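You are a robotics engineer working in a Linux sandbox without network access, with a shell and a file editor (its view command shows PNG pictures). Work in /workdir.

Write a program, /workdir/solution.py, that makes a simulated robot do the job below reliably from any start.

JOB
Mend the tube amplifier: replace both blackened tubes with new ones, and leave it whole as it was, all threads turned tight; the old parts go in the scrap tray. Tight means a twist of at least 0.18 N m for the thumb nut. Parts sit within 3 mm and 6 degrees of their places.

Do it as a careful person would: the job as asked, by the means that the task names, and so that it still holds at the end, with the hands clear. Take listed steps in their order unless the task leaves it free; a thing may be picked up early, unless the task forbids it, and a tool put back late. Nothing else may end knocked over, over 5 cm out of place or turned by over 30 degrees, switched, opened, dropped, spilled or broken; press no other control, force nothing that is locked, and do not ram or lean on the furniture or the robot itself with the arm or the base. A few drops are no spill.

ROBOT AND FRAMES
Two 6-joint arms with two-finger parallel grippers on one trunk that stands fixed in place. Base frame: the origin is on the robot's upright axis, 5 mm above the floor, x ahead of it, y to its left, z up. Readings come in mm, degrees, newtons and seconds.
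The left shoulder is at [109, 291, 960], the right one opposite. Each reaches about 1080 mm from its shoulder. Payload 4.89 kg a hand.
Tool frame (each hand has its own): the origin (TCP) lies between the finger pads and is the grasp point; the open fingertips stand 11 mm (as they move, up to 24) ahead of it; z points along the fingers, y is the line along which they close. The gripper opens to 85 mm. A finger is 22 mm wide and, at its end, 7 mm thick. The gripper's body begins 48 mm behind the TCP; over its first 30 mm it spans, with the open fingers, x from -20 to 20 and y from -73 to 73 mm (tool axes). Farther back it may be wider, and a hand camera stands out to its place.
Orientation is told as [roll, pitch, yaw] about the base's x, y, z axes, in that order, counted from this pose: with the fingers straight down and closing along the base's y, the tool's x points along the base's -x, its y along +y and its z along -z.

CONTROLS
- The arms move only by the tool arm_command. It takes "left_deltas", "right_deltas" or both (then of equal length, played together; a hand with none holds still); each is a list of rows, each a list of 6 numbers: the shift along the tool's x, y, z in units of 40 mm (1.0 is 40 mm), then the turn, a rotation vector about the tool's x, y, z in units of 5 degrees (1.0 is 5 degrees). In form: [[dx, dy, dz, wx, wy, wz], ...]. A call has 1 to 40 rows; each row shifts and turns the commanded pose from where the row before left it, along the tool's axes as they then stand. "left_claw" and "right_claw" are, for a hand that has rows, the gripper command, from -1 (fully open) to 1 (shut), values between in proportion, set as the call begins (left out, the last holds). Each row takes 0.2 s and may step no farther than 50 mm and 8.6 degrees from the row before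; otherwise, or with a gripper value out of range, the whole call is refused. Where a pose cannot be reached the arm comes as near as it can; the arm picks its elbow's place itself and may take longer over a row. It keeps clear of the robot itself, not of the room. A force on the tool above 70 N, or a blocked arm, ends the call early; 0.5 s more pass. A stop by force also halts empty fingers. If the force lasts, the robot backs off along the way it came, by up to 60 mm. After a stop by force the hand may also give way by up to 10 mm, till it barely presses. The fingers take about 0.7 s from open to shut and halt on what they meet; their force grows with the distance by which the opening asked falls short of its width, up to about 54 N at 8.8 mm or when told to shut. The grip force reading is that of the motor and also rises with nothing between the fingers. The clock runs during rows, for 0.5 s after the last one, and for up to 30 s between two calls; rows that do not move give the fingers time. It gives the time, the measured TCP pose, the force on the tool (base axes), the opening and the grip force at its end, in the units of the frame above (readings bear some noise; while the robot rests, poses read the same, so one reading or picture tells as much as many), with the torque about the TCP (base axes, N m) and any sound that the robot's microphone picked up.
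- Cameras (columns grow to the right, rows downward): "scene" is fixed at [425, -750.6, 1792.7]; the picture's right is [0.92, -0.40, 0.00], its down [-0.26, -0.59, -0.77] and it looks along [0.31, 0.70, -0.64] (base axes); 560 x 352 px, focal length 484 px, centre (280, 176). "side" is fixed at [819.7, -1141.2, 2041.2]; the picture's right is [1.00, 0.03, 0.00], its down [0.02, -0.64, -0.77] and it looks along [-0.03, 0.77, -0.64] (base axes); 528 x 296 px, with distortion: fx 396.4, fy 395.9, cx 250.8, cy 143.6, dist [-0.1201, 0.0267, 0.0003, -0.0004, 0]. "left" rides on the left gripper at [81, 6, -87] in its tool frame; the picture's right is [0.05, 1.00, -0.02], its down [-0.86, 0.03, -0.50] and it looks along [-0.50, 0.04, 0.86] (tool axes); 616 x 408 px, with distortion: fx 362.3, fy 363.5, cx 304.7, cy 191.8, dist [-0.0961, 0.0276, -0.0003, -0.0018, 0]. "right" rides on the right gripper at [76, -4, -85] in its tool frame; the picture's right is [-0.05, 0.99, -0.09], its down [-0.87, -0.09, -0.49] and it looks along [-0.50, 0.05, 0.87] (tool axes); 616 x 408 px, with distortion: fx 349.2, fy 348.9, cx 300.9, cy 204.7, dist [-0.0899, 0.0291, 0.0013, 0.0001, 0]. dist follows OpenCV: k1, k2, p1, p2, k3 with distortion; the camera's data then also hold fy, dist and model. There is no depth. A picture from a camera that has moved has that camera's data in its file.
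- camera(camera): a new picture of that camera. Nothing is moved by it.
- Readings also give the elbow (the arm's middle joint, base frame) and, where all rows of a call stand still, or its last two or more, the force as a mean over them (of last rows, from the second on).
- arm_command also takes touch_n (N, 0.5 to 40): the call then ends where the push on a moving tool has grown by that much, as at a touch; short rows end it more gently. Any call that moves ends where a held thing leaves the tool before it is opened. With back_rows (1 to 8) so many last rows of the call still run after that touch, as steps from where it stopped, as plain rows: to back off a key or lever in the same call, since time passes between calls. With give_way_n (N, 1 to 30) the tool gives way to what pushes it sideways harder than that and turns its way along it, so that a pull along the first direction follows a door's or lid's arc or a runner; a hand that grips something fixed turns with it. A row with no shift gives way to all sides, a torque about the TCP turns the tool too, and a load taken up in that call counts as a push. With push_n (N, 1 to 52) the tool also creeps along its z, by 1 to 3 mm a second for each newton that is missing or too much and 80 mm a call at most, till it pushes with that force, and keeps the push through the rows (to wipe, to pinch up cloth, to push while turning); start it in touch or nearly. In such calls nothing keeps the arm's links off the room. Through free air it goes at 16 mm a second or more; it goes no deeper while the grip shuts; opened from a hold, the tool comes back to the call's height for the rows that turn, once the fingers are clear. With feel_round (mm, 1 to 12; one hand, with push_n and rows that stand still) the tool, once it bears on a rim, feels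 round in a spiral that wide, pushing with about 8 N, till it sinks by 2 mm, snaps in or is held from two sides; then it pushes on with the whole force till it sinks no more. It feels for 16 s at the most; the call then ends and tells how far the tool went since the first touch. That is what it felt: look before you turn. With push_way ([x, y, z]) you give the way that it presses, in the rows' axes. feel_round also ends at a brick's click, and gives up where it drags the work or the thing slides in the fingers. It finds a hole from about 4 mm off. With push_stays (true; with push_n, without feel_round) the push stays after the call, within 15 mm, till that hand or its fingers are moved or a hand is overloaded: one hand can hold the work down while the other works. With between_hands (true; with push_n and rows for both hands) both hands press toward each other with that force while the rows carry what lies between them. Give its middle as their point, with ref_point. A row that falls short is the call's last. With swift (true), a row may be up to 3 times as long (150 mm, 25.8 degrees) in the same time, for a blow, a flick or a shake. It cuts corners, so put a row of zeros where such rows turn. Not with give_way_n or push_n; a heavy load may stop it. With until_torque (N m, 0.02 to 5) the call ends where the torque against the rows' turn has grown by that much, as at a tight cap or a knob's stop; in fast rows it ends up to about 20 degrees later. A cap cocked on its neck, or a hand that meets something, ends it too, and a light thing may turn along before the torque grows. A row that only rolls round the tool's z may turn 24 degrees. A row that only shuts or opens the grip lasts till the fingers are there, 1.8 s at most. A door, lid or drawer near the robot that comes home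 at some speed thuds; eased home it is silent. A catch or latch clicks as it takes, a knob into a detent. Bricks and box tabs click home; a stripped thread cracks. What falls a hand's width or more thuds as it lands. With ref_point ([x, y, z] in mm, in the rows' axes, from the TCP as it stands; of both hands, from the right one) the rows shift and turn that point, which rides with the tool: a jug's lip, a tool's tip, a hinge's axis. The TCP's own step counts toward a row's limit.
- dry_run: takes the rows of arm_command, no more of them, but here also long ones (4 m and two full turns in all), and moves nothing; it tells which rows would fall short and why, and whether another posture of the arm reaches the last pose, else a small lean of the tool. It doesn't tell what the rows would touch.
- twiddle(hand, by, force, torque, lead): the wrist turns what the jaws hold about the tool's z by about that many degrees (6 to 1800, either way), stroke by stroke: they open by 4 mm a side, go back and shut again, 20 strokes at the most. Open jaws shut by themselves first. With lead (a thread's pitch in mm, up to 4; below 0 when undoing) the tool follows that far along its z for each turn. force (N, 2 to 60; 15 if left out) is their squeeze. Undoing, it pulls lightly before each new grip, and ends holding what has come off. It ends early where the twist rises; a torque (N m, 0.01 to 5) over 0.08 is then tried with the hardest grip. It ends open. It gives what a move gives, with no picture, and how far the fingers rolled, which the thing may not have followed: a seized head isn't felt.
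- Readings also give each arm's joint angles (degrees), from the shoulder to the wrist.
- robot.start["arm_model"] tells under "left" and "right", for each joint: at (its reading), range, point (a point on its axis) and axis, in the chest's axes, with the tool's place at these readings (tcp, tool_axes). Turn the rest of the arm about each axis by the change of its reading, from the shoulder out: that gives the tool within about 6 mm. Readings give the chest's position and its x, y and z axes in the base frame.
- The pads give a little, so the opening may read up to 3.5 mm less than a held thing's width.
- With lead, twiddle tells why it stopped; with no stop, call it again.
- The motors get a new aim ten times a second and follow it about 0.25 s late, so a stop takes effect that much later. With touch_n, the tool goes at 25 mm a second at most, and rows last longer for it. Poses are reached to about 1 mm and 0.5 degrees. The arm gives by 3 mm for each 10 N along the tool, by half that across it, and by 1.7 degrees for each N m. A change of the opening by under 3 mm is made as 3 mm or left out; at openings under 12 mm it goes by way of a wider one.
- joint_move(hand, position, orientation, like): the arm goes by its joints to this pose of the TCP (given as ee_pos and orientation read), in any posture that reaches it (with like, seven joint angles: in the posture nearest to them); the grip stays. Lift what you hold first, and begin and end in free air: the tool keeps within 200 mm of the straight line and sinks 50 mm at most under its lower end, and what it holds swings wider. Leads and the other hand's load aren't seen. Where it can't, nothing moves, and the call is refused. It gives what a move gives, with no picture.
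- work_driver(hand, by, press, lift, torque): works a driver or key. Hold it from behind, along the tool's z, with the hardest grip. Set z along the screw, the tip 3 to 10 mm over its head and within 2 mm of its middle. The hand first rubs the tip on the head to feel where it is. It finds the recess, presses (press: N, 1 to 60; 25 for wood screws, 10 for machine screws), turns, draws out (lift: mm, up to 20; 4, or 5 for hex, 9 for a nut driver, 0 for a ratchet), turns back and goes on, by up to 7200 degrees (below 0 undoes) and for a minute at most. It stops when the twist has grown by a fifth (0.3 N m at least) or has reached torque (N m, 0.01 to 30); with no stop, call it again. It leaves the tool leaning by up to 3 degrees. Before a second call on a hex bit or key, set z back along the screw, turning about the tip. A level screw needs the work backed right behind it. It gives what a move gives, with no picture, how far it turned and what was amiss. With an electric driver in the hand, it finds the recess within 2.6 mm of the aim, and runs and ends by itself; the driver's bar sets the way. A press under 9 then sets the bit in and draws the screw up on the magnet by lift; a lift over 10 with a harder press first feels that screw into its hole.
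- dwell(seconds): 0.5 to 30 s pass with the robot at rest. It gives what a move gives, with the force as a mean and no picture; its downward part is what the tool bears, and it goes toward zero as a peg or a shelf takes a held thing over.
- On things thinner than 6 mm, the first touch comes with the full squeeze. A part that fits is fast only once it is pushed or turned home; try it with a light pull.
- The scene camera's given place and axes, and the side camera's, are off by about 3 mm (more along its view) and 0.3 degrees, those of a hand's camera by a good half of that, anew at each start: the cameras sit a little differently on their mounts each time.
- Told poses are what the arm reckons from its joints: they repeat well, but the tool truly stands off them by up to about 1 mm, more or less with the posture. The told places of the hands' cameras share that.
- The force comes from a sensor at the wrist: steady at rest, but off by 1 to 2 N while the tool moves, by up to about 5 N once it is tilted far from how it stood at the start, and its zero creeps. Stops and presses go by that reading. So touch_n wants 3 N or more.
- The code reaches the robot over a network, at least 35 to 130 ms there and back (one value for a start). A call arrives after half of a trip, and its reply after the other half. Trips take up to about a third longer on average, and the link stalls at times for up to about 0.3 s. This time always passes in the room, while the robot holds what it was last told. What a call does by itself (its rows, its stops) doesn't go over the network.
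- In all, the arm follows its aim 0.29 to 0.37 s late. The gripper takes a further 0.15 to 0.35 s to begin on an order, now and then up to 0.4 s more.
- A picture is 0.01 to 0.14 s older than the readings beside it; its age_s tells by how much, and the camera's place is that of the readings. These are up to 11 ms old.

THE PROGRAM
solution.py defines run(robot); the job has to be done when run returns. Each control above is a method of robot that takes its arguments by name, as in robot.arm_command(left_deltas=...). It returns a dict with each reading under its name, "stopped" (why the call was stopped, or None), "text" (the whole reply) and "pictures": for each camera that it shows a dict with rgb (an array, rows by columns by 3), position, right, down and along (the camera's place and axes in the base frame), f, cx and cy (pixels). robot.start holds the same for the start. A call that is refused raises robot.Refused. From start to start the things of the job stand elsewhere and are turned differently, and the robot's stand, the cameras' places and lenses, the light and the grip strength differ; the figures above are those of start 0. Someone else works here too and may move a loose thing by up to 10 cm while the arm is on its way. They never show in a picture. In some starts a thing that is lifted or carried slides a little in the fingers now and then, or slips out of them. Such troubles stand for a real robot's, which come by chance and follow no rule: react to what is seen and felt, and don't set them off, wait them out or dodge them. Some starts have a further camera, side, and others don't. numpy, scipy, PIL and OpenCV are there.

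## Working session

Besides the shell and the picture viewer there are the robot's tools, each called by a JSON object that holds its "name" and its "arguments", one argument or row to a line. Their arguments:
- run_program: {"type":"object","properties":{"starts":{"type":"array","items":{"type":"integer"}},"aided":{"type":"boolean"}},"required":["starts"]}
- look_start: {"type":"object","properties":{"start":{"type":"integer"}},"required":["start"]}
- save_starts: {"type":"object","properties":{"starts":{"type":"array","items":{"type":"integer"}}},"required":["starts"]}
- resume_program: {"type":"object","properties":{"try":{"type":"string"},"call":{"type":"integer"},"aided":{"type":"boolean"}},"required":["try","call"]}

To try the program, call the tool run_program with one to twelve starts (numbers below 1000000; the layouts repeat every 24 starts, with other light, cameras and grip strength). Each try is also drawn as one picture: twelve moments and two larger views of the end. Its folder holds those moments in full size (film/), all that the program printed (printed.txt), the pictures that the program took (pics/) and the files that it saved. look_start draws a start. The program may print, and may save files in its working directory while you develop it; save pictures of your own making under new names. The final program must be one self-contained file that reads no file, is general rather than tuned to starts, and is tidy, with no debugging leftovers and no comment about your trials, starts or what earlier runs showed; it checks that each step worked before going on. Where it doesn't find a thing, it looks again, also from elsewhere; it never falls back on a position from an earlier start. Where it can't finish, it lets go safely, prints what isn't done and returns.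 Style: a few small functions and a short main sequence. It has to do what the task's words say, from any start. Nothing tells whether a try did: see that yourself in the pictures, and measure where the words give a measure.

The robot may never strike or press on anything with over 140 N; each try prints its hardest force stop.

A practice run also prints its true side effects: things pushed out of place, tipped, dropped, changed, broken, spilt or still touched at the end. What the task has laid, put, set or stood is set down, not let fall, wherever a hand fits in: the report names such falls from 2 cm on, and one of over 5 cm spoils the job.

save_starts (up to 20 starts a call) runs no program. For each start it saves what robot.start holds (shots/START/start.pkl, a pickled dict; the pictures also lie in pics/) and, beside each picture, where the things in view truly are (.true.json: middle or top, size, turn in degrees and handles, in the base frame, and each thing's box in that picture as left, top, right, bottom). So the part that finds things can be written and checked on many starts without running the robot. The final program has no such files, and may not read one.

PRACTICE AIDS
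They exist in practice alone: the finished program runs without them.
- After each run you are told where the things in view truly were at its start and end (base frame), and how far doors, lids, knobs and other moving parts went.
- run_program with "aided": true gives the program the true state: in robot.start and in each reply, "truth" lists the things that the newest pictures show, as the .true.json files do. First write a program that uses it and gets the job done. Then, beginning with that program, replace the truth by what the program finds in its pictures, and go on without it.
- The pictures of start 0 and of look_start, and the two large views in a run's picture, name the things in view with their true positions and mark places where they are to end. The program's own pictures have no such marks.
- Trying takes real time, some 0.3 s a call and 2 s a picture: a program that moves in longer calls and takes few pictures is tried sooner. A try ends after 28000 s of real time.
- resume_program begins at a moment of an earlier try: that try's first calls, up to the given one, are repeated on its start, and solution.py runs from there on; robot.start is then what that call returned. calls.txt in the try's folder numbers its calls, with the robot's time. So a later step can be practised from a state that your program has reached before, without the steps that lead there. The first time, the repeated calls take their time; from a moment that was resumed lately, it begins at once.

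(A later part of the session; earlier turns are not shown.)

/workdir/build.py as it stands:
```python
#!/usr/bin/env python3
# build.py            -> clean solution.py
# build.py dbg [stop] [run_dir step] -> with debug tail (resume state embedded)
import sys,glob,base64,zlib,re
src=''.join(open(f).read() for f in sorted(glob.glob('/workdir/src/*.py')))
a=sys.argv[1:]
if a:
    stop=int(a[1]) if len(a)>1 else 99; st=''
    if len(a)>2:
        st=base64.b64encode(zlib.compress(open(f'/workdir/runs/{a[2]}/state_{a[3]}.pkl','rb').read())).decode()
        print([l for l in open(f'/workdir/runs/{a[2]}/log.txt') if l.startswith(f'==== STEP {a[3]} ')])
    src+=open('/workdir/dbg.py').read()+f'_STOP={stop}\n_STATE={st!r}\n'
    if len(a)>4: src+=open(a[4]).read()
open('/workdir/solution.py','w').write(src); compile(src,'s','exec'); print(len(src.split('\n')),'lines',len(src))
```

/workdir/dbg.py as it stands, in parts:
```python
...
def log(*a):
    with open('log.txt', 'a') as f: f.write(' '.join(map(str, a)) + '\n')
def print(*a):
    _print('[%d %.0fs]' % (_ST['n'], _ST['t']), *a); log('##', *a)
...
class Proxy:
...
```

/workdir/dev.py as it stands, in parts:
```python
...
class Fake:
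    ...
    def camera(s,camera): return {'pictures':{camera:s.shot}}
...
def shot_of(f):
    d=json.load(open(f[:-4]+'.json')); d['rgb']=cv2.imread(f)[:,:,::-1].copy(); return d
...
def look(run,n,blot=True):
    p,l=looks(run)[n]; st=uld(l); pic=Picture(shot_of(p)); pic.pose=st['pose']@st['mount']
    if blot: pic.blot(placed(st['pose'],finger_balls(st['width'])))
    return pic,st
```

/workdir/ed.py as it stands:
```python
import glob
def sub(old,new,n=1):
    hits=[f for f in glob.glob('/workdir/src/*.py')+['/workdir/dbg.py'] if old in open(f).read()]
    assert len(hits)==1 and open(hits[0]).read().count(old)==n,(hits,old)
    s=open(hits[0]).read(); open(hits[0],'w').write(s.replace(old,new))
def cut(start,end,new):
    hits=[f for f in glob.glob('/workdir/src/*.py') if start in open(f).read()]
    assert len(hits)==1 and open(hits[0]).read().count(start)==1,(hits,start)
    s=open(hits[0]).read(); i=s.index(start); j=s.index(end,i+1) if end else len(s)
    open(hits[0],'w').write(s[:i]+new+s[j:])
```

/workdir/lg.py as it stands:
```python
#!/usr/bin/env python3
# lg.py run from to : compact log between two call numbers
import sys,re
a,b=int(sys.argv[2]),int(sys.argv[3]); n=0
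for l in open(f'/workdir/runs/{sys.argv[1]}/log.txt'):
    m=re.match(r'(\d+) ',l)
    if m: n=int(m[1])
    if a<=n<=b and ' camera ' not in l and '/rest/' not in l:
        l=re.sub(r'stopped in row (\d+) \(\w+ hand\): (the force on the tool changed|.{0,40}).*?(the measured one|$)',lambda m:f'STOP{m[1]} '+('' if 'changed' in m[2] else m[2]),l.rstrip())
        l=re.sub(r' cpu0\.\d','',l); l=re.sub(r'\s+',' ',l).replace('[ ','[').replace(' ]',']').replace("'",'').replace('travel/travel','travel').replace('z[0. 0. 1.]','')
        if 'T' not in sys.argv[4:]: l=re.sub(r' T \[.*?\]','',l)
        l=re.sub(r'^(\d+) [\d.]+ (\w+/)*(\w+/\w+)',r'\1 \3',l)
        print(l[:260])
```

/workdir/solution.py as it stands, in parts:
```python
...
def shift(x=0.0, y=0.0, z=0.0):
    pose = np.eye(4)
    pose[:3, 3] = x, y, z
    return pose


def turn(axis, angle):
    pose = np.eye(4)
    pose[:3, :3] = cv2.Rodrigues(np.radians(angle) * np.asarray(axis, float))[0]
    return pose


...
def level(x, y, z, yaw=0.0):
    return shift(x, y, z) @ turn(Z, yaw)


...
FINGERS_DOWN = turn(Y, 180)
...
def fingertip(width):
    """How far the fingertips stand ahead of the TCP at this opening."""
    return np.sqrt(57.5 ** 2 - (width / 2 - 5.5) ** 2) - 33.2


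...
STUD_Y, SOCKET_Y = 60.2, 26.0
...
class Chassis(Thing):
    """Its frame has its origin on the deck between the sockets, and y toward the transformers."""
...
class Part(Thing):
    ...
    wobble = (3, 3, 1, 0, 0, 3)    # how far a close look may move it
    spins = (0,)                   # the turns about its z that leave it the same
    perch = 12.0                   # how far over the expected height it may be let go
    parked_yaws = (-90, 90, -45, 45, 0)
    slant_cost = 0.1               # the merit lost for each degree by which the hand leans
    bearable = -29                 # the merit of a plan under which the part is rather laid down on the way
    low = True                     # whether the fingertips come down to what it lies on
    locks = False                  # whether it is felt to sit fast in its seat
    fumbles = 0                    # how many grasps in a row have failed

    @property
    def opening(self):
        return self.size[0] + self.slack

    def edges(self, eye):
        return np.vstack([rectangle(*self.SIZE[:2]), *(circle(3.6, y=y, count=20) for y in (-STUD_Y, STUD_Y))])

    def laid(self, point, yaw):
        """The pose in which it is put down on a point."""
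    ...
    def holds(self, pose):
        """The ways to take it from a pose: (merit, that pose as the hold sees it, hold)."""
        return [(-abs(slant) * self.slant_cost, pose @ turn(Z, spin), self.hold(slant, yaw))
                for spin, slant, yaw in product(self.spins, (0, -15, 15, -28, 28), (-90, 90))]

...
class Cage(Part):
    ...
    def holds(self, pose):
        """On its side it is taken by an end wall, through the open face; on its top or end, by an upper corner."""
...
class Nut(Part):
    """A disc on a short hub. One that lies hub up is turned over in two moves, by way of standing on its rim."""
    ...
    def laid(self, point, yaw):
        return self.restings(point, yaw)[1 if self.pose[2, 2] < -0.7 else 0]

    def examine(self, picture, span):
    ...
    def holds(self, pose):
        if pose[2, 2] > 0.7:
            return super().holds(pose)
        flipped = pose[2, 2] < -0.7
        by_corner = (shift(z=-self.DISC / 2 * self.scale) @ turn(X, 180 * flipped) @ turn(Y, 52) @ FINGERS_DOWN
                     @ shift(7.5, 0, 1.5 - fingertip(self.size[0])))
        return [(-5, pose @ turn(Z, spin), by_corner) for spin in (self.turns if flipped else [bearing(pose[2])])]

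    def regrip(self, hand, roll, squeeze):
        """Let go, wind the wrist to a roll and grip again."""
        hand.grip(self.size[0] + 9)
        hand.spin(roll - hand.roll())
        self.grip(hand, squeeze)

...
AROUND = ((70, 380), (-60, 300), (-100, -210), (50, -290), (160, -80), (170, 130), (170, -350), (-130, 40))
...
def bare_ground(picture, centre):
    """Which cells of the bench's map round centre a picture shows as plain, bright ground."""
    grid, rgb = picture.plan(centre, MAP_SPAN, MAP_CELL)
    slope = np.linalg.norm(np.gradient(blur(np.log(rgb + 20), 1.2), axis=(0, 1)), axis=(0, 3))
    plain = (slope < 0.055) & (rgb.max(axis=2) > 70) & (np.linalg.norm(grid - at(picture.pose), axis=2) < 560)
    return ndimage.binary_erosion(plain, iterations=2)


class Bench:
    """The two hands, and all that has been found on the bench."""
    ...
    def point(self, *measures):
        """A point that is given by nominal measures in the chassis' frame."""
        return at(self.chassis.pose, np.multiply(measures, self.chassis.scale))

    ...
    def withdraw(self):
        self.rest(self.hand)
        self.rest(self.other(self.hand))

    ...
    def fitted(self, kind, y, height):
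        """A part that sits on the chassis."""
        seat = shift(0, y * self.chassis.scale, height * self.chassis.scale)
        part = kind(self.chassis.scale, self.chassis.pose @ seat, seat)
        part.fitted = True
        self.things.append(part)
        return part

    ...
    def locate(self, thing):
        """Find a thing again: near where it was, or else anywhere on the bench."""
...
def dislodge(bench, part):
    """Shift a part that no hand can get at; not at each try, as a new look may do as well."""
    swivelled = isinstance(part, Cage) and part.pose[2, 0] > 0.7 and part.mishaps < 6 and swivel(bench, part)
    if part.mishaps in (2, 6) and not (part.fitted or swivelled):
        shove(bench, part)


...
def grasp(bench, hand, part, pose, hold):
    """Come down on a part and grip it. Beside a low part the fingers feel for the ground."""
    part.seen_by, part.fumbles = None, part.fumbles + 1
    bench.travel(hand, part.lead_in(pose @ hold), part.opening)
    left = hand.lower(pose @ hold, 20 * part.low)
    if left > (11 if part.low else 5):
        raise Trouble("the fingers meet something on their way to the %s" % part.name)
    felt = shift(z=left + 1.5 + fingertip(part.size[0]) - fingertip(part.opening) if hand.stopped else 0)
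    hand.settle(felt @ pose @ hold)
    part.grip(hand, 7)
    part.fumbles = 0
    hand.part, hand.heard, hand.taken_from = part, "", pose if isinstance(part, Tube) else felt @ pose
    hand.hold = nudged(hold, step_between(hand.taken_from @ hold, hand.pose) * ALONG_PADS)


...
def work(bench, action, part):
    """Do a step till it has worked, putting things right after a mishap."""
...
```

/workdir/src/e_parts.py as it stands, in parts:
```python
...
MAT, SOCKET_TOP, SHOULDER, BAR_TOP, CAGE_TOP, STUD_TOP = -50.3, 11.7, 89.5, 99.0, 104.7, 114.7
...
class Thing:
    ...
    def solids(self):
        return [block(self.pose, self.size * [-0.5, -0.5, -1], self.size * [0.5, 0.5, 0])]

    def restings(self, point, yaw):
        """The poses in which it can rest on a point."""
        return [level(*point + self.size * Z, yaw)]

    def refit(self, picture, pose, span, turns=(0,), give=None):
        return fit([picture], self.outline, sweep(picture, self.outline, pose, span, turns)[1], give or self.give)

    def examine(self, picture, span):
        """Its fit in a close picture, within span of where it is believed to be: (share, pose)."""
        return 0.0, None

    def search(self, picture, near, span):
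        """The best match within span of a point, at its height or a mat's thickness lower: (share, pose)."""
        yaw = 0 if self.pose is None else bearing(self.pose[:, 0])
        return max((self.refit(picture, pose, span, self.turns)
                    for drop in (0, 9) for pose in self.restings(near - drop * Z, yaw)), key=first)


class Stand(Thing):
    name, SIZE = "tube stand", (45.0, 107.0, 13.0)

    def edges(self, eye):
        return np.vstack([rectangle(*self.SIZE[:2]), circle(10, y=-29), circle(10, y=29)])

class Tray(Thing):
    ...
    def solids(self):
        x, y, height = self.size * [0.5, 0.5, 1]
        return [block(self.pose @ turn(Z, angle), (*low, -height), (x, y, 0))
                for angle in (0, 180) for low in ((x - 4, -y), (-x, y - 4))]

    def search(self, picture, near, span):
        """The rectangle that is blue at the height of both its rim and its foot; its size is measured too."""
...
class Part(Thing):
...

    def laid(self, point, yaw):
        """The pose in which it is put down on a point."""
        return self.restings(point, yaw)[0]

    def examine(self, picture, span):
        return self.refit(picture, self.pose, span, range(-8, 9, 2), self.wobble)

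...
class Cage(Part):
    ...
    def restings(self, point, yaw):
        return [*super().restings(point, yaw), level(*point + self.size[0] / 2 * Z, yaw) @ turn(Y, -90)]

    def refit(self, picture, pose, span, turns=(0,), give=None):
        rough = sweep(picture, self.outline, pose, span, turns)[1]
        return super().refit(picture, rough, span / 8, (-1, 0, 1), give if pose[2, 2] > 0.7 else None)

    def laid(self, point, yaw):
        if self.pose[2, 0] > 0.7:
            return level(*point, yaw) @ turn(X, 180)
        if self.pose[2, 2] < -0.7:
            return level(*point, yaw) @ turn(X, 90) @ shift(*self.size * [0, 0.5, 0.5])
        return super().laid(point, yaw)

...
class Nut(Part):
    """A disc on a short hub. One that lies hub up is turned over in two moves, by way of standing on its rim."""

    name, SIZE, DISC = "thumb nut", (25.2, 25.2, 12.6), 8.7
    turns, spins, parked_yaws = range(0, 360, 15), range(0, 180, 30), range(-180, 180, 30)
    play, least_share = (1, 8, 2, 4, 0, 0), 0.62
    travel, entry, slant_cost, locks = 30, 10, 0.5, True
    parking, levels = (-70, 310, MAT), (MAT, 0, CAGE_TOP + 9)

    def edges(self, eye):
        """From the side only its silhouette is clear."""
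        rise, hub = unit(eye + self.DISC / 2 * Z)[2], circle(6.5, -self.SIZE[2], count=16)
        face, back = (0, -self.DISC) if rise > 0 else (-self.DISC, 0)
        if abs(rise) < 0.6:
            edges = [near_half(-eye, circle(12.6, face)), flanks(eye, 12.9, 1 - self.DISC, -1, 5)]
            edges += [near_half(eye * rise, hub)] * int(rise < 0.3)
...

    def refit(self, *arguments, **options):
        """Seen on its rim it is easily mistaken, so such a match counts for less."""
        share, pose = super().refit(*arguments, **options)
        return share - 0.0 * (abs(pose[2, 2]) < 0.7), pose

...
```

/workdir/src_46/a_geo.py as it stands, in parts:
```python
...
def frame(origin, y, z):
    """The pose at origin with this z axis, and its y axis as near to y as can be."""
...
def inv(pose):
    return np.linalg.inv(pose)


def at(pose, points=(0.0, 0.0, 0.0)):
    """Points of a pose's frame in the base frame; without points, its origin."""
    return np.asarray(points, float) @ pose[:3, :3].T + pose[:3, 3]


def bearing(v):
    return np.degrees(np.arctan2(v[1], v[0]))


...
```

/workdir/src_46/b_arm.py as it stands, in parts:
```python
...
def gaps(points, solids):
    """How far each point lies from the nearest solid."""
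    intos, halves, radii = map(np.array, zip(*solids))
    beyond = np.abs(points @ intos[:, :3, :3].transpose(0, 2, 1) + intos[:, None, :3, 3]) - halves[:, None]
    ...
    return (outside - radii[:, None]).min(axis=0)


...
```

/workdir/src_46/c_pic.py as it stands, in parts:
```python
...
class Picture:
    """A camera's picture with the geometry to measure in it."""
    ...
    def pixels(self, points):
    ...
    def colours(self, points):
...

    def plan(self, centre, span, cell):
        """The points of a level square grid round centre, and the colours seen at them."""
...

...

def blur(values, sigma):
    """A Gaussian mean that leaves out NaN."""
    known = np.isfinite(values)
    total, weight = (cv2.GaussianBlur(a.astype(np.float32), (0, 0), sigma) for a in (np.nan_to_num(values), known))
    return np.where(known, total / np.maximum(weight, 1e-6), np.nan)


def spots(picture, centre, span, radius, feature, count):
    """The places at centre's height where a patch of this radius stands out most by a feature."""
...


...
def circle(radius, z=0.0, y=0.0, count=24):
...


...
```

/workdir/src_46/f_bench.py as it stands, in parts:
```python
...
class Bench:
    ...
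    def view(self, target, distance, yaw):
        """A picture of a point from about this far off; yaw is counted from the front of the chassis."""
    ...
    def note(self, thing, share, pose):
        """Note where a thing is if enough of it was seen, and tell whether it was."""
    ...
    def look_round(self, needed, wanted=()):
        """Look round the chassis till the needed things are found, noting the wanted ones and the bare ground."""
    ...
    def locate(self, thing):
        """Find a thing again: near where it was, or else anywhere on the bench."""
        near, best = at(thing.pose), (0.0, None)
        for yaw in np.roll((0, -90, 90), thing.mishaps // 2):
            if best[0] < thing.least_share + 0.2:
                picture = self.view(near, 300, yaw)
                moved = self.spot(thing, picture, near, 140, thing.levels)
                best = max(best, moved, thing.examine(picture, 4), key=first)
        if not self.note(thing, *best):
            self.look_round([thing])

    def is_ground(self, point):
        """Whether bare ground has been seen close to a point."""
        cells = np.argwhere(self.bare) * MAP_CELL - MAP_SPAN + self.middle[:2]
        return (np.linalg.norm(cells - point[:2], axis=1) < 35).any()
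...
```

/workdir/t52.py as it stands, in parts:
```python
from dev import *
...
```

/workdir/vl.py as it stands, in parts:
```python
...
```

View /workdir/v/a.png

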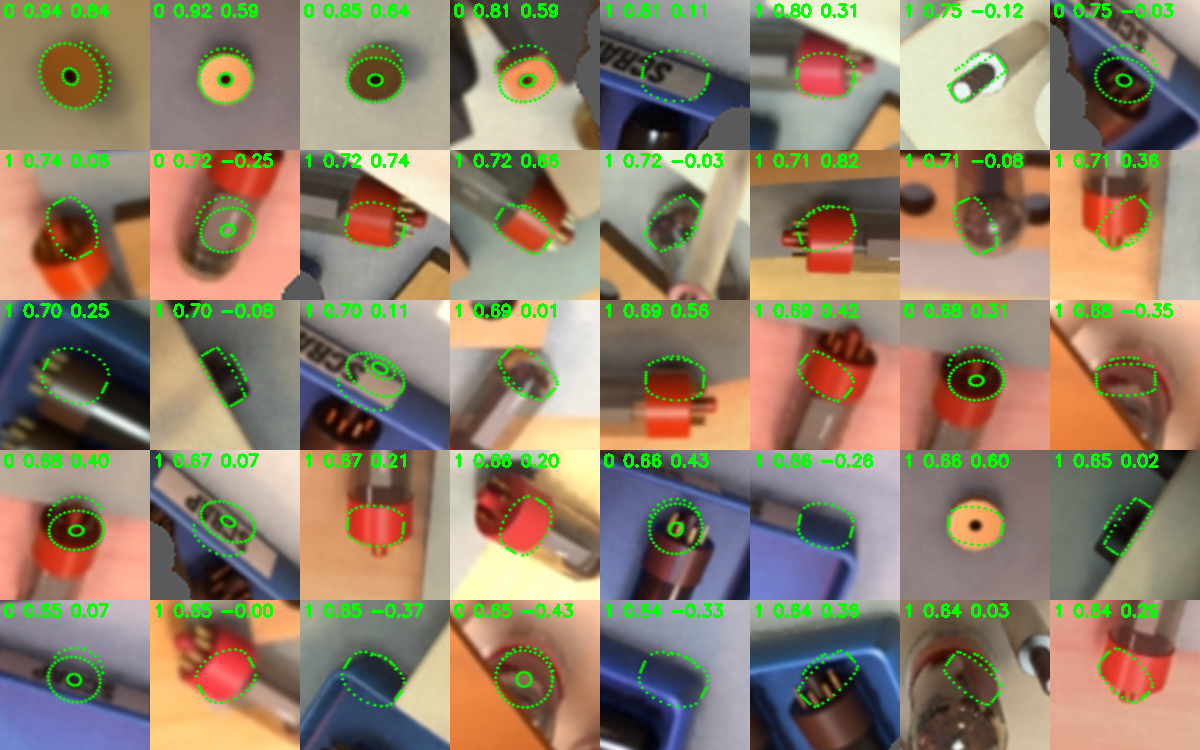

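```bash
cd /workdir && cat > t55.py <<'EOF'
from dev import *
import random,warnings; warnings.simplefilter('ignore')
def yellowness(rgb): return np.log((rgb[..., 1] + 15) / (rgb[..., 2] + 15))
def sp(picture, centre, span, radius, feature, count):
    grid, rgb = picture.plan(centre, span, radius / 6)
    excess = np.nan_to_num(blur(feature(rgb), 3.2) - blur(feature(rgb), 7.0))
    peaks = (excess == ndimage.maximum_filter(excess, 11)) & (excess > 0.03)
    o=np.argsort(-excess[peaks])[:count]; return grid[peaks][o],excess[peaks][o]
T=[];F=[];R=[]
for r in sorted(glob.glob('runs/037_*')+glob.glob('runs/032_*')+glob.glob('runs/029_*')+glob.glob('runs/028_*')):
    run=os.path.basename(r)
    if not os.path.exists(r+'/log.txt'): continue
    ns=[int(l.split()[0]) for l in open(r+'/log.txt') if ' camera ' in l and '/view/' in l]
    for k in ns[10::3]:
        pic,st=look(run,k); nuts=[t for t in st['things'] if isinstance(t,Nut) and not t.fitted]
        for t in nuts[:1]:
            if not np.isfinite(pic.colours(at(t.pose,circle(20)[:,0]))).all(): continue
            ray=np.linspace(at(t.pose),at(pic.pose),40)[1:]
            if gaps(ray,sum([x.solids() for x in st['things']+[st['chassis']] if x is not t],[])).min()<10: continue
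            P,E=sp(pic,at(t.pose),200,14,yellowness,8)
            d=np.array([[np.linalg.norm(pic.pixels(p)-pic.pixels(at(u.pose))) for u in st['things'] if isinstance(u,Nut)] for p in P]).min(1)
            me=np.linalg.norm(P-at(t.pose),axis=1)
            if me.min()<12: T.append(E[me.argmin()]); R.append(((d>20)&(E>T[-1])).sum())
            else: print('miss',run,k,me.min().round())
            F+=list(E[d>20][:1])
print(len(T),np.percentile(T,[0,2,10,50,100]),np.percentile(F,[0,10,50,90,100]),np.bincount(R))
for k in (157,159,161,165,172,192,197,200,202):
    pic=Picture(shot_of(glob.glob(f'runs/040_start44/pics/{k}_*.png')[0])); P,E=sp(pic,np.array([938,395,758.]),200,14,yellowness,4); print(k,np.linalg.norm(P-[938,395,758],axis=1).round(),E)
EOF
python3 t55.py
```

```text
miss 032_start115 591 52.0
27 [0.16 0.16 0.17 0.25 0.41] [0.05 0.06 0.17 0.22 0.32] [23  0  3  1]
157 [ 90.   0. 126.  98.] [0.21 0.17 0.1  0.09]
159 [ 92.   0. 135. 105.] [0.25 0.21 0.12 0.11]
161 [ 91.   5. 284. 262.] [0.3  0.17 0.16 0.08]
165 [ 94.   0. 112. 100.] [0.21 0.19 0.09 0.08]
172 [ 90.   5. 246. 106.] [0.28 0.19 0.1  0.07]
192 [ 91.   5. 247. 106.] [0.28 0.19 0.14 0.07]
197 [  0.  84. 241.  91.] [0.25 0.11 0.09 0.09]
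200 [ 93.   0. 127.  98.] [0.27 0.17 0.13 0.13]
202 [ 93.   0. 100. 134.] [0.15 0.14 0.12 0.1 ]
```

```bash
cd /workdir && cat > /tmp/e.py <<'EOF'
import sys; sys.path.insert(0,'/workdir')
from ed import *
sub('''def blur(values, sigma):''','''def yellowness(rgb):
    return np.log((rgb[..., 1] + 15) / (rgb[..., 2] + 15))


def blur(values, sigma):''')
cut('''    def refit(self, *arguments, **options):''','''    def laid(self, point, yaw):
        return self.restings(point, yaw)[1 if''','''    def search(self, picture, near, span):
        """Its brass shows where to look. On its rim it is more easily mistaken, so such a match counts for less."""
        found = [(0.0, None)]
        for spot in spots(picture, near + 10 * Z, span, 14, yellowness, 5):
            facing = frame(spot, Y, at(picture.pose) - spot)
            inside, around = (np.nan_to_num(yellowness(picture.colours(at(facing, circle(r))))) for r in (6, 19))
            if np.median(inside) > np.percentile(around, 70) + 0.12:
                share, pose = super().search(picture, spot - 10 * Z, 9)
                found.append((share - 0.1 * (abs(pose[2, 2]) < 0.7), pose))
        return max(found, key=first)

''')
sub('''        if not self.note(thing, *best):
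            self.look_round([thing])
''','''        if not self.note(thing, *best):
            self.look_round([thing])
        if isinstance(thing, Nut) and abs(thing.pose[2, 2]) < 0.7:
            edge_on = bearing((inv(self.chassis.pose) @ thing.pose)[:, 2]) % 180 - 90      # this shows the hub's side
            self.note(thing, *thing.examine(self.view(at(thing.pose), 220, edge_on), 8))
''')
sub("parking, levels = (-70, 310, MAT), (MAT, 0, CAGE_TOP + 9)","parking, levels = (-70, 310, MAT), (MAT, 5, 55, CAGE_TOP + 5)")
EOF
python3 /tmp/e.py && time python3 t52.py w
```

```text
157 [314. 180.] 0.86 0.55 [937. 398. 759.] | 0.79 [936. 399. 760.] | 0.60 [941. 393. 747.] yaw 119 WIDE 0.70 (array([943., 390., 751.]), np.float64(-0.0), -61)
159 [355. 189.] 0.87 0.67 [936. 397. 760.] | 0.85 [937. 391. 760.] | 0.55 [936. 392. 749.] yaw -74 WIDE 0.75 (array([937., 391., 760.]), np.float64(-0.0), -74)
161 [318. 139.] 0.83 0.45 [938. 398. 760.] | 0.94 [939. 393. 760.] | 0.43 [939. 396. 747.] yaw -73 WIDE 0.85 (array([940., 395., 751.]), np.float64(0.0), -73)
165 [335. 203.] 0.44 0.28 [937. 391. 759.] | 0.80 [939. 391. 760.] | 0.38 [942. 393. 749.] yaw -68 WIDE 0.69 (array([939., 391., 760.]), np.float64(-0.0), -68)
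167 [339. 192.] 0.71 0.44 [940. 393. 758.] | 0.84 [940. 391. 759.] | 0.47 [941. 393. 747.] yaw -62 WIDE 0.76 (array([940., 391., 759.]), np.float64(0.0), -62)
169 [335. 190.] 0.70 0.51 [936. 397. 759.] | 0.75 [935. 399. 760.] | 0.56 [937. 392. 750.] yaw 106 WIDE 0.68 (array([935., 399., 760.]), np.float64(0.0), 106)
172 [337. 197.] 0.71 0.45 [937. 399. 760.] | 0.90 [940. 392. 760.] | 0.35 [937. 400. 749.] yaw -62 WIDE 0.77 (array([940., 392., 760.]), np.float64(0.0), -62)
174 [212. 150.] 0.95 0.69 [938. 397. 761.] | 0.95 [940. 392. 760.] | 0.59 [940. 394. 748.] yaw -74 WIDE 0.82 (array([940., 392., 760.]), np.float64(-0.0), -74)
176 [292. 266.] 1.05 0.52 [937. 397. 760.] | 0.94 [935. 399. 760.] | 0.51 [943. 392. 747.] yaw 119 WIDE 0.84 (array([935., 399., 760.]), np.float64(0.0), 119)
185 [321. 196.] 0.46 0.29 [936. 391. 760.] | 0.78 [939. 391. 760.] | 0.38 [942. 393. 748.] yaw -69 WIDE 0.69 (array([939., 391., 759.]), np.float64(-0.0), -69)
187 [335. 188.] 0.73 0.40 [940. 393. 759.] | 0.90 [940. 391. 759.] | 0.42 [942. 393. 747.] yaw -62 WIDE 0.77 (array([939., 391., 760.]), np.float64(-0.0), -73)
189 [334. 187.] 0.73 0.50 [936. 398. 760.] | 0.91 [935. 399. 760.] | 0.53 [936. 392. 749.] yaw 106 WIDE 0.81 (array([935., 399., 760.]), np.float64(0.0), 106)
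192 [338. 188.] 0.73 0.41 [937. 399. 761.] | 0.80 [940. 392. 760.] | 0.35 [937. 401. 749.] yaw -62 WIDE 0.73 (array([940., 392., 760.]), np.float64(0.0), -62)
197 [376. 324.] 0.86 0.43 [938. 400. 760.] | 0.94 [936. 398. 760.] | 0.42 [938. 403. 748.] yaw 119 WIDE 0.84 (array([936., 398., 760.]), np.float64(-0.0), 119)
200 [504. 148.] 0.73 0.37 [941. 391. 760.] | 0.90 [940. 389. 759.] | 0.32 [941. 394. 747.] yaw -70 WIDE 0.79 (array([940., 389., 760.]), np.float64(0.0), -70)
202 [283.  24.] 0.65 0.32 [938. 391. 758.] | 0.96 [938. 389. 759.] | 0.31 [937. 392. 747.] yaw -67 WIDE 0.86 (array([938., 389., 759.]), np.float64(-0.0), -67)
real	0m34.815s
user	0m34.879s
sys	0m0.106s
```

```bash
cd /workdir; cat x_flip.py; grep -n -i "left the tool" runs/040_start44/calls.txt | head; sed -n '140,160p' runs/040_start44/calls.txt | cut -c1-200; head -5 runs/040_start44/printed.txt
```

```text
def _setup(robot):
    start = dict(robot.dwell(seconds=0.5)); start['pictures'] = {s: robot.camera(camera=s)['pictures'][s] for s in ('left', 'right')}
    robot.start = start
    bench = _ST['bench'] = Bench(robot); s = _S
    pose = level(*_AMP[:2], _AMP[2] - CAGE_TOP / 2 * s, _AMP[3] + 90)
    bench.chassis, bench.middle = Chassis(s, pose), at(pose, (MAT - 4) * s * Z)
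    for y in (-SOCKET_Y, SOCKET_Y): bench.fitted(NewTube, y, SOCKET_TOP + Tube.BASE)
    bench.fitted(Bar, 0, BAR_TOP)
    cage = bench.fitted(Cage, 0, CAGE_TOP); cage.fitted = False; cage.pose = level(*_CAGE)
    for y, p in zip((STUD_Y, -STUD_Y), _NUTS):
        n = bench.fitted(Nut, y, CAGE_TOP + Nut.SIZE[2]); n.fitted = False; n.pose = level(*p)
    bench.locate(cage)
    return bench, cage
def _true(robot, cam='left'):
    r = robot.camera(camera=cam)
    t = r.get('truth'); t = t if isinstance(t, list) else sum(t.values(), []) if isinstance(t, dict) else []
    log('   TRUE', [{k: v for k, v in o.items() if k in ('centre', 'yaw', 'tilt')} or o for o in t if 'cage' in str(o)])
def run(robot):
    robot = Proxy(robot)
    try:
        bench, cage = _setup(robot); _true(robot)
        for x, y in AROUND[:2]: bench.bare |= bare_ground(bench.view(bench.point(x, y, MAT), 400, 0), bench.middle)
        cells = np.indices(bench.bare.shape).transpose(1, 2, 0) * MAP_CELL - MAP_SPAN + bench.middle[:2]
        loc = (cells - at(bench.chassis.pose)[:2]) @ bench.chassis.pose[:2, :2]
        bench.bare |= (np.linalg.norm(cells - at(cage.pose, [0, 0, -50])[:2], axis=2) < 130) & (loc[..., 1] > _MATEND)
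        _save('state_0.pkl', bench)
        work(bench, mount, cage); bench.withdraw()
    except Exception:
        print('FAILED', traceback.format_exc()[-700:])
_S, _AMP, _CAGE, _NUTS = 115.4 / 120.4, (814, 118, 856, -110), (930, 480, 850, 80), ((855, 411, 768), (933, 378, 768))
_VARIANTS = [(80, 12, 2), (0, 0, 2)]
_MATEND = 385
140 326.9 s camera
141 329.3 s arm_command
142 329.3 s camera
143 332.3 s arm_command
144 336.4 s arm_command
145 336.5 s camera
146 338.5 s arm_command
147 338.6 s camera
148 343.2 s arm_command
149 347.4 s arm_command
150 347.4 s camera
151 349.2 s arm_command
152 349.3 s camera
153 354.3 s arm_command
154 354.3 s camera
155 361.6 s arm_command
156 361.6 s camera
157 370.1 s arm_command
158 371.8 s arm_command
159 375.5 s arm_command
160 379.7 s arm_command
Trying anew, as stopped in row 24 (left hand): the held thing left the tool; the commanded pose is now the measured one
Trying anew, as neither hand can get at the thumb nut
Trying anew, as neither hand can get at the thumb nut
Trying anew, as neither hand can get at the thumb nut
Trying anew, as neither hand can get at the thumb nut
```

```bash
cd /workdir && ls runs/040_start44; sed -n '96,140p' runs/040_start44/calls.txt | tr '\n' ';'; ls runs/040_start44/pics | tr '\n' ' ' | cut -c1-900
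```

```text
calls.txt
film
film.png
pics
printed.txt
solution.py
96 216.2 s arm_command;97 220.5 s arm_command;98 222.0 s arm_command;99 224.4 s arm_command;100 227.9 s arm_command;101 229.2 s arm_command;102 232.7 s arm_command;103 234.2 s arm_command;104 235.6 s arm_command;105 239.1 s arm_command;106 240.6 s arm_command;107 244.1 s arm_command;108 245.8 s arm_command;109 247.1 s arm_command;110 250.6 s arm_command;111 252.1 s arm_command;112 256.5 s arm_command;113 258.2 s arm_command;114 260.4 s arm_command;115 263.9 s arm_command;116 265.2 s arm_command;117 268.7 s arm_command;118 271.2 s arm_command;119 273.5 s arm_command;120 279.0 s arm_command;121 280.3 s arm_command;122 281.8 s arm_command;123 283.1 s arm_command;124 284.8 s arm_command;125 284.9 s camera;126 289.8 s arm_command;127 289.8 s camera;128 297.0 s arm_command;129 297.1 s camera;130 302.5 s arm_command;131 307.5 s arm_command;132 307.6 s camera;133 309.4 s arm_command;134 309.4 s camera;135 314.4 s arm_command;136 314.5 s camera;137 321.6 s arm_command;138 321.7 s camera;139 326.9 s arm_command;140 326.9 s camera;000_left.json 000_left.png 000_right.json 000_right.png 000_scene.json 000_scene.png 000_side.json 000_side.png 004_left.json 004_left.png 007_left.json 007_left.png 009_left.json 009_left.png 012_left.json 012_left.png 014_left.json 014_left.png 018_right.json 018_right.png 021_right.json 021_right.png 023_right.json 023_right.png 026_right.json 026_right.png 029_right.json 029_right.png 033_left.json 033_left.png 091_left.json 091_left.png 098_left.json 098_left.png 100_left.json 100_left.png 157_left.json 157_left.png 159_left.json 159_left.png 161_left.json 161_left.png 165_left.json 165_left.png 167_left.json 167_left.png 169_left.json 169_left.png 172_left.json 172_left.png 174_left.json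 174_left.png 176_left.json 176_left.png 179_right.json 179_right.png 181_right.json 181_right.png 185_left.json 185_left.png 187_left.json 187_left.png 189_left.json 189_left.png 192_left.json 192_
```

```bash
cd /workdir && cat > x_rim.py <<'EOF'
def run(robot):
    robot = Proxy(robot)
    try:
        start = dict(robot.arm_command(left_deltas=[[0,0,-1,0,0,0]]*4, left_claw=-1)); start['pictures'] = {s: robot.camera(camera=s)['pictures'][s] for s in ('left', 'right')}
        robot.start = start
        bench = _ST['bench'] = Bench(robot); s = np.hypot(28,112)/120.4
        pose = level(849,163,846-52.3*s,-14)
        bench.chassis, bench.middle = Chassis(s, pose), at(pose, (MAT - 4) * s * Z)
        bench.fitted(Cage, 0, CAGE_TOP)
        for y, p in zip((STUD_Y, -STUD_Y), ((856,439,758), (930,380,800))):
            n = bench.fitted(Nut, y, CAGE_TOP + Nut.SIZE[2]); n.fitted = False; n.pose = level(*p)
        for x, y in AROUND[:2]: bench.bare |= bare_ground(bench.view(bench.point(x, y, MAT), 400, 0), bench.middle)
        bench.locate(n)
        work(bench, park, n); bench.withdraw()
    except Exception:
        print('FAILED', traceback.format_exc()[-700:])
EOF
./build.py dbg; cat x_rim.py >> solution.py
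```

```text
1755 lines 85631
```

{"name": "resume_program", "arguments": {
  "try": "040_start44",
  "call": 124
}}

```text
start 44: the program ran to its end; ended at 565 s after 111 calls; force stops 0; side effects: none; picture: runs/047_start44/film.png
truly, at the start (base frame, mm): tube cage middle [849.0, 163.0, 846.0], turned -104.0 degrees; red-based tube middle [925.0, -46.0, 758.0], turned -60.0 degrees; red-based tube middle [826.0, -150.0, 757.0], turned -107.0 degrees; thumb nut middle [863.0, 219.0, 902.0], turned -104.0 degrees; thumb nut middle [835.0, 107.0, 902.0], turned -104.0 degrees; blackened tube middle [855.0, 188.0, 838.0], turned -104.0 degrees; blackened tube middle [843.0, 139.0, 838.0], turned -104.0 degrees; scrap tray top [736.0, 4.0, 751.0], turned 70.0 degrees; scrap tray middle [736.0, 4.0, 762.0], turned 70.0 degrees
truly, at the end (base frame, mm): tube cage middle [849.0, 163.0, 846.0], turned -104.0 degrees; red-based tube middle [925.0, -45.0, 758.0], turned -59.0 degrees; red-based tube middle [824.0, -150.0, 757.0], turned -143.0 degrees; thumb nut middle [856.0, 439.0, 753.0], turned 159.0 degrees; thumb nut middle [939.0, 395.0, 758.0], turned 18.0 degrees; scrap tray top [736.0, 4.0, 751.0], turned 70.0 degrees; amplifier chassis middle [852.0, 201.0, 826.0], turned -104.0 degrees; repair board middle [825.0, 191.0, 749.0], turned -100.0 degrees; amplifier leaflet middle [1273.0, 101.0, 871.0], turned -115.0 degrees; teal band t-shirt middle [699.0, -427.0, 770.0], its own corners (two of the hem, then the upper outer ends) [[620.0, -418.0, 740.0], [693.0, -422.0, 739.0], [730.0, -533.0, 739.0], [659.0, -342.0, 739.0]], the middle of its top edge [777.0, -465.0, 743.0], 20% lying open; scrap tray middle [736.0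, 4.0, 762.0], turned 70.0 degrees
[15 310s] Trying anew, as neither hand can get at the thumb nut
[18 319s] Trying anew, as neither hand can get at the thumb nut
[33 357s] Trying anew, as neither hand can get at the thumb nut
[40 371s] Trying anew, as neither hand can get at the thumb nut
[47 392s] Trying anew, as neither hand can get at the thumb nut
[56 417s] Trying anew, as neither hand can get at the thumb nut
[76 474s] Trying anew, as neither hand can get at the thumb nut
[83 489s] Trying anew, as neither hand can get at the thumb nut
[90 507s] Trying anew, as neither hand can get at the thumb nut
[97 525s] Trying anew, as neither hand can get at the thumb nut
[104 545s] Trying anew, as neither hand can get at the thumb nut
[111 565s] Trying anew, as neither hand can get at the thumb nut
[111 565s] FAILED Traceback (most recent call last):
  File "solution.py", line 1768, in run
    work(bench, park, n); bench.withdraw()
    ~~~~^^^^^^^^^^^^^^^^
  File "solution.py", line 1653, in work
    raise Trouble("the %s cannot be brought to its place" % part.name)
<run_path>.Trouble: the thumb nut cannot be brought to its place
```

```bash
cd /workdir && ./lg.py 047_start44 5 33 | cut -c1-190 | head -70
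```

```text
6 view/travel l 5 W85.0 -> [784.4 470.1 1030.9] [-0.2 -0.2 -14.1] F [0.5 -0.2 0.5] w 85.3 g 0.0
8 view/travel l 6 W85.0 -> [890.4 384.5 990.8] [0.3 0.3 -14.1] F [-0.5 -0.4 0.1] w 84.8 g 0.0
 spot thumb nut 0.74 [938.8 391.8 759.8] y-60.3 z[0.47 -0.88 -0.01] cpu1.1
 refit thumb nut 0.09 [932.5 381. 787.9] y-180.0 z[0. 0. -1.]
 refit thumb nut 0.12 [927. 380.2 800.] y-6.0 
10 view/travel l 13 W85.0 -> [934.9 419.4 991.3] [0.1 -0.2 -103.9] F [-0.1 0.1 0.1] w 85.3 g 0.3
 spot thumb nut 0.71 [938.6 391.7 759.9] y-76.4 z[0.29 -0.96 -0.] cpu2.2
 refit thumb nut 0.05 [933.3 383.4 787.9] y-180.0 z[0. 0. -1.]
 refit thumb nut 0.03 [933.8 380. 800.] y8.0 
12 view/travel l 24 W85.0 -> [924.7 340.8 991.2] [0.1 -0.2 75.9] F [0.2 0.3 -0.1] w 84.8 g 0.2
 spot thumb nut 0.76 [939.2 394.9 751.4] y104.6 z[0.27 -0.96 0.02] cpu1.7
 refit thumb nut 0.41 [931.7 382. 787.9] y180.0 z[0. 0. -1.]
 refit thumb nut 0.31 [930.5 382.1 800.] y-4.0 
14 view/travel l 9 W85.0 -> [933.9 388. 868.8] [-0.2 0.2 15.9] F [0.1 -0.4 0.5] w 84.8 g 0.1
 refit thumb nut 0.34 [939.6 400. 751.9] y-75.3 z[-0.27 0.96 -0.02]
 refit thumb nut 0.71 [941.7 392.5 752.8] y112.8 z[0.41 -0.91 0.02]
 plan thumb nut ()
 plan thumb nut ()
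## Trying anew, as neither hand can get at the thumb nut
16 recover/grip l 1 W85.0 -> [933.9 387.8 869.] [-0.2 0.2 15.9] F [0.3 -0.5 0.4] w 85.3 g 0.0
17 rise/move l 5 -> [933.9 387.9 913.2] [-0.2 0.2 15.9] F [0. 0. -0.1] w 85.3 g 0.1
 plan thumb nut ()
 plan thumb nut ()
## Trying anew, as neither hand can get at the thumb nut
19 recover/grip l 1 W85.0 -> [469. 399.4 1148.2] [0.2 -0.1 -0.1] F [0.2 -0.3 -0.1] w 85.3 g 0.1
20 rise/move l 4 -> [469.1 399.4 1194.] [0.2 -0.1 -0.1] F [0.5 0. 0.] w 85.3 g 0.2
21 view/travel l 17 W85.0 -> [937.2 355. 943.9] [0.1 -0.1 76.] F [0.5 0. -0.1] w 84.8 g 0.1
 spot thumb nut 0.80 [938.8 391.2 760.3] y112.8 z[0.38 -0.92 0.02] cpu1.0
 refit thumb nut 0.76 [936. 402.6 752.7] y-67.2 z[-0.41 0.91 -0.02]
 refit thumb nut 0.89 [939.5 394.4 752.8] y110.8 z[0.37 -0.93 0.02]
23 view/travel l 8 W85.0 -> [935.4 387.5 870.3] [-0.1 -0.1 22.2] F [0.5 0.1 0.6] w 85.3 g 0.1
 refit thumb nut 0.66 [937.6 400.4 753.5] y-69.2 z[-0.37 0.93 -0.02]
 refit thumb nut 0.79 [940.6 392.7 753.9] y110.8 z[0.37 -0.93 0.02]
 plan thumb nut ()
 plan thumb nut ()
25 stroke/travel l 13 W0.0 -> [963.6 408.4 794.7] [6. -0.3 -68.4] F [0.2 -0.1 0.4] w 0.0 g 41.5
26 stroke/lower l 17 {touch_n: 4} -> [963.8 408.4 770.3] [6.1 0.2 -67.8] F [0.2 0.1 1.3] w 0.0 g 40.6 STOP8 
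27 shove/stroke l 24 {touch_n: 25} -> [904.4 384.5 773.9] [6.1 0.2 -67.8] F [0.4 0. -0.1] w 0.0 g 40.9
28 stroke/move l 6 -> [918.4 390. 788.4] [6.1 0.2 -67.8] F [-0.3 0. -0.4] w 0.0 g 41.2
29 rise/move l 5 -> [918.5 390.1 848.2] [6.1 0.2 -67.8] F [0.3 -0.1 -0.4] w 0.0 g 41.2
30 view/travel l 20 W85.0 -> [935.5 354.2 945.] [0.3 0.3 75.8] F [0.4 0.5 -0.1] w 85.3 g 0.1
 spot thumb nut 0.84 [885.4 370.4 760.4] y110.8 z[0.35 -0.94 0.02] cpu1.9
 refit thumb nut 0.01 [938.2 400.9 753.7] y-69.2 z[-0.37 0.93 -0.02]
 refit thumb nut 0.02 [944.2 396.3 753.9] y102.8 z[0.24 -0.97 0.02]
32 view/travel l 4 W85.0 -> [888.9 362.9 878.] [-0.4 0.1 80.5] F [0.4 -0.2 0.4] w 85.3 g 0.2
 refit thumb nut 0.80 [882. 378.2 759.7] y-69.2 z[-0.35 0.94 -0.02]
 refit thumb nut 0.91 [885. 370.1 760.1] y110.8 z[0.35 -0.94 0.02]
## Trying anew, as neither hand can get at the thumb nut
```

```bash
cd /workdir; cat > /tmp/e.py <<'EOF'
import sys; sys.path.insert(0,'/workdir')
from ed import *
sub('''        return self.restings(point, yaw)[1 if self.pose[2, 2] < -0.7 else 0]
''','''        on_rim = self.pose[2, 2] < -0.7 or self.pose[2, 2] < 0.7 and self.cramped
        return self.restings(point, yaw)[int(on_rim)]
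''')
cut('''        flipped = pose[2, 2] < -0.7
        by_corner''','''    def regrip(self''','''        def aslant(angle, aside, bite):
            return turn(Y, angle) @ FINGERS_DOWN @ shift(aside, 0, bite - fingertip(self.size[0]))

        middle = shift(z=-self.DISC / 2 * self.scale)
        if pose[2, 2] > 0.7:
            return super().holds(pose)
        if pose[2, 2] < -0.7:
            return [(-5, pose @ turn(Z, spin), middle @ turn(X, 180) @ aslant(52, 7.5, 1.5)) for spin in self.turns]
        return [(merit, pose @ turn(Z, bearing(pose[2])), middle @ hold)
                for merit, hold in ((-5, aslant(52, 7.5, 1.5)), (-6, aslant(90, 0, 11)))]

''')
sub('''        if pose[2, 2] > 0.7:
            return super().holds(pose)
        def aslant(angle''','''        def aslant(angle''')
sub('''    fumbles = 0                    # how many grasps in a row have failed
''','''    fumbles = 0                    # how many grasps in a row have failed
    cramped = False                # whether no hand could get at it where it lies
''')
sub('''    part.fumbles = 0
    hand.part, hand.heard''','''    part.fumbles, part.cramped = 0, False
    hand.part, hand.heard''')
sub('''    swivelled = isinstance(part, Cage)''','''    part.cramped = True
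    swivelled = isinstance(part, Cage)''')
EOF
python3 /tmp/e.py; ./build.py dbg; cat x_rim.py >> solution.py
```

```text
1762 lines 85990
```

{"name": "resume_program", "arguments": {
  "try": "040_start44",
  "call": 124
}}

```text
start 44: the program ran to its end; ended at 393 s after 51 calls; force stops 0; side effects: none; picture: runs/048_start44/film.png
truly, at the start (base frame, mm): tube cage middle [849.0, 163.0, 846.0], turned -104.0 degrees; red-based tube middle [925.0, -46.0, 758.0], turned -60.0 degrees; red-based tube middle [826.0, -150.0, 757.0], turned -107.0 degrees; thumb nut middle [863.0, 219.0, 902.0], turned -104.0 degrees; thumb nut middle [835.0, 107.0, 902.0], turned -104.0 degrees; blackened tube middle [855.0, 188.0, 838.0], turned -104.0 degrees; blackened tube middle [843.0, 139.0, 838.0], turned -104.0 degrees; scrap tray top [736.0, 4.0, 751.0], turned 70.0 degrees; scrap tray middle [736.0, 4.0, 762.0], turned 70.0 degrees
truly, at the end (base frame, mm): tube cage middle [849.0, 163.0, 846.0], turned -104.0 degrees; red-based tube middle [925.0, -45.0, 758.0], turned -59.0 degrees; red-based tube middle [824.0, -150.0, 757.0], turned -143.0 degrees; thumb nut middle [856.0, 439.0, 753.0], turned 159.0 degrees; thumb nut middle [837.0, 567.0, 744.0], turned 53.0 degrees; scrap tray top [736.0, 4.0, 751.0], turned 70.0 degrees; teal band t-shirt middle [699.0, -427.0, 770.0], its own corners (two of the hem, then the upper outer ends) [[620.0, -418.0, 740.0], [693.0, -422.0, 739.0], [730.0, -533.0, 739.0], [659.0, -342.0, 739.0]], the middle of its top edge [777.0, -465.0, 743.0], 20% lying open
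[15 311s] Trying anew, as neither hand can get at the thumb nut
```

```bash
cd /workdir && ./lg.py 048_start44 17 51 | grep -E "plan|refit|check_hold|lower" | cut -c1-170; grep " camera " runs/048_start44/log.txt | tail -9 | awk '{print $1}' | xargs python3 vl.py 048_start44 0.6 3
```

```text
 plan thumb nut ()
 plan thumb nut -6.9 left slant 90 take [0.4 -1.2 106.2] put [0. 0. 57.7] at [872. 543. 759.5] y76.0 z[-0.24 -0.97 0.]
 refit thumb nut 0.90 [935.5 399.1 759.7] y-66.5 z[-0.4 0.91 -0.02]
 refit thumb nut 1.00 [938.8 391.1 760.4] y111.5 z[0.37 -0.93 0.02]
 plan thumb nut ()
 plan thumb nut -6.9 left slant 90 take [0.3 -1.2 104.3] put [0. 0. 57.7] at [872. 543. 759.5] y76.0 z[-0.24 -0.97 0.]
22 grasp/lower l 25 {touch_n: 4} -> [936.3 393.9 769.3] [0. 1.3 111.9] F [0.3 -0.2 1.2] w 36.3 g 0.2 STOP16 
 check_hold True 0.58 part in tool [4. 0. 13.3] y0.0 z[1. -0. 0.]
31 put/lower l 27 {touch_n: 4} -> [873.2 546.3 764.3] [-0.3 -0.1 75.7] F [0.1 0.2 0.9] w 23.1 g 25.3 STOP20 
 refit thumb nut 0.88 [874.7 551.1 750.9] y11.5 z[0.24 0.97 0.]
 refit thumb nut 0.97 [872.6 542.7 751.2] y-168.5 z[-0.24 -0.97 -0.]
 plan thumb nut ()
 plan thumb nut -6.5 left slant 52 take [15.9 35.1 63.7] put [-42.2 -33.8 31.5] at [837. 565. 759.7] y76.0 
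 refit thumb nut 0.47 [874. 549.3 751.2] y11.5 z[0.24 0.97 0.]
 refit thumb nut 0.82 [871.9 540.7 751.5] y-168.5 z[-0.24 -0.97 -0.]
 plan thumb nut ()
 plan thumb nut -6.5 left slant 52 take [15.8 35.2 63.8] put [-42.2 -33.8 31.5] at [837. 565. 759.7] y76.0 
39 grasp/lower l 25 {touch_n: 4} -> [868. 525.7 762.9] [-0.4 -38.3 76.1] F [0.2 -0.5 1.4] w 36.3 g 0.0 STOP15 
 check_hold True 1.00 part in tool [-3.5 0. 21.1] y180.0 z[0.7 0.01 -0.72]
46 put/lower l 27 {touch_n: 4} -> [840.5 577.4 771.] [0.9 43.8 76.5] F [-0.3 0.6 1.9] w 23.1 g 30.1 STOP18 
 refit thumb nut 0.71 [837.4 567.4 741.5] y-104.1 z[0. 0. -1.]
 refit thumb nut 0.94 [837.5 567.7 753.4] y83.9 z[-0. -0. 1.]
```

View /workdir/v/a.png

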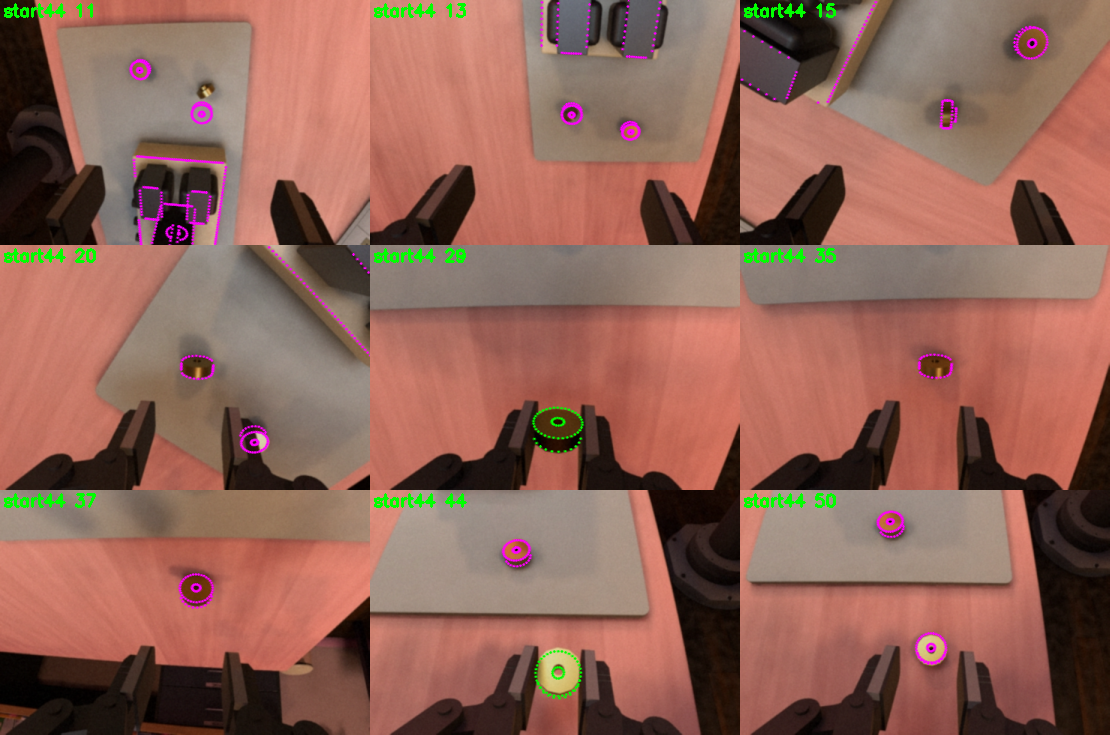

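```bash
cd /workdir; cp -r src src_49; ./build.py dbg
```

```text
1762 lines 85990
```

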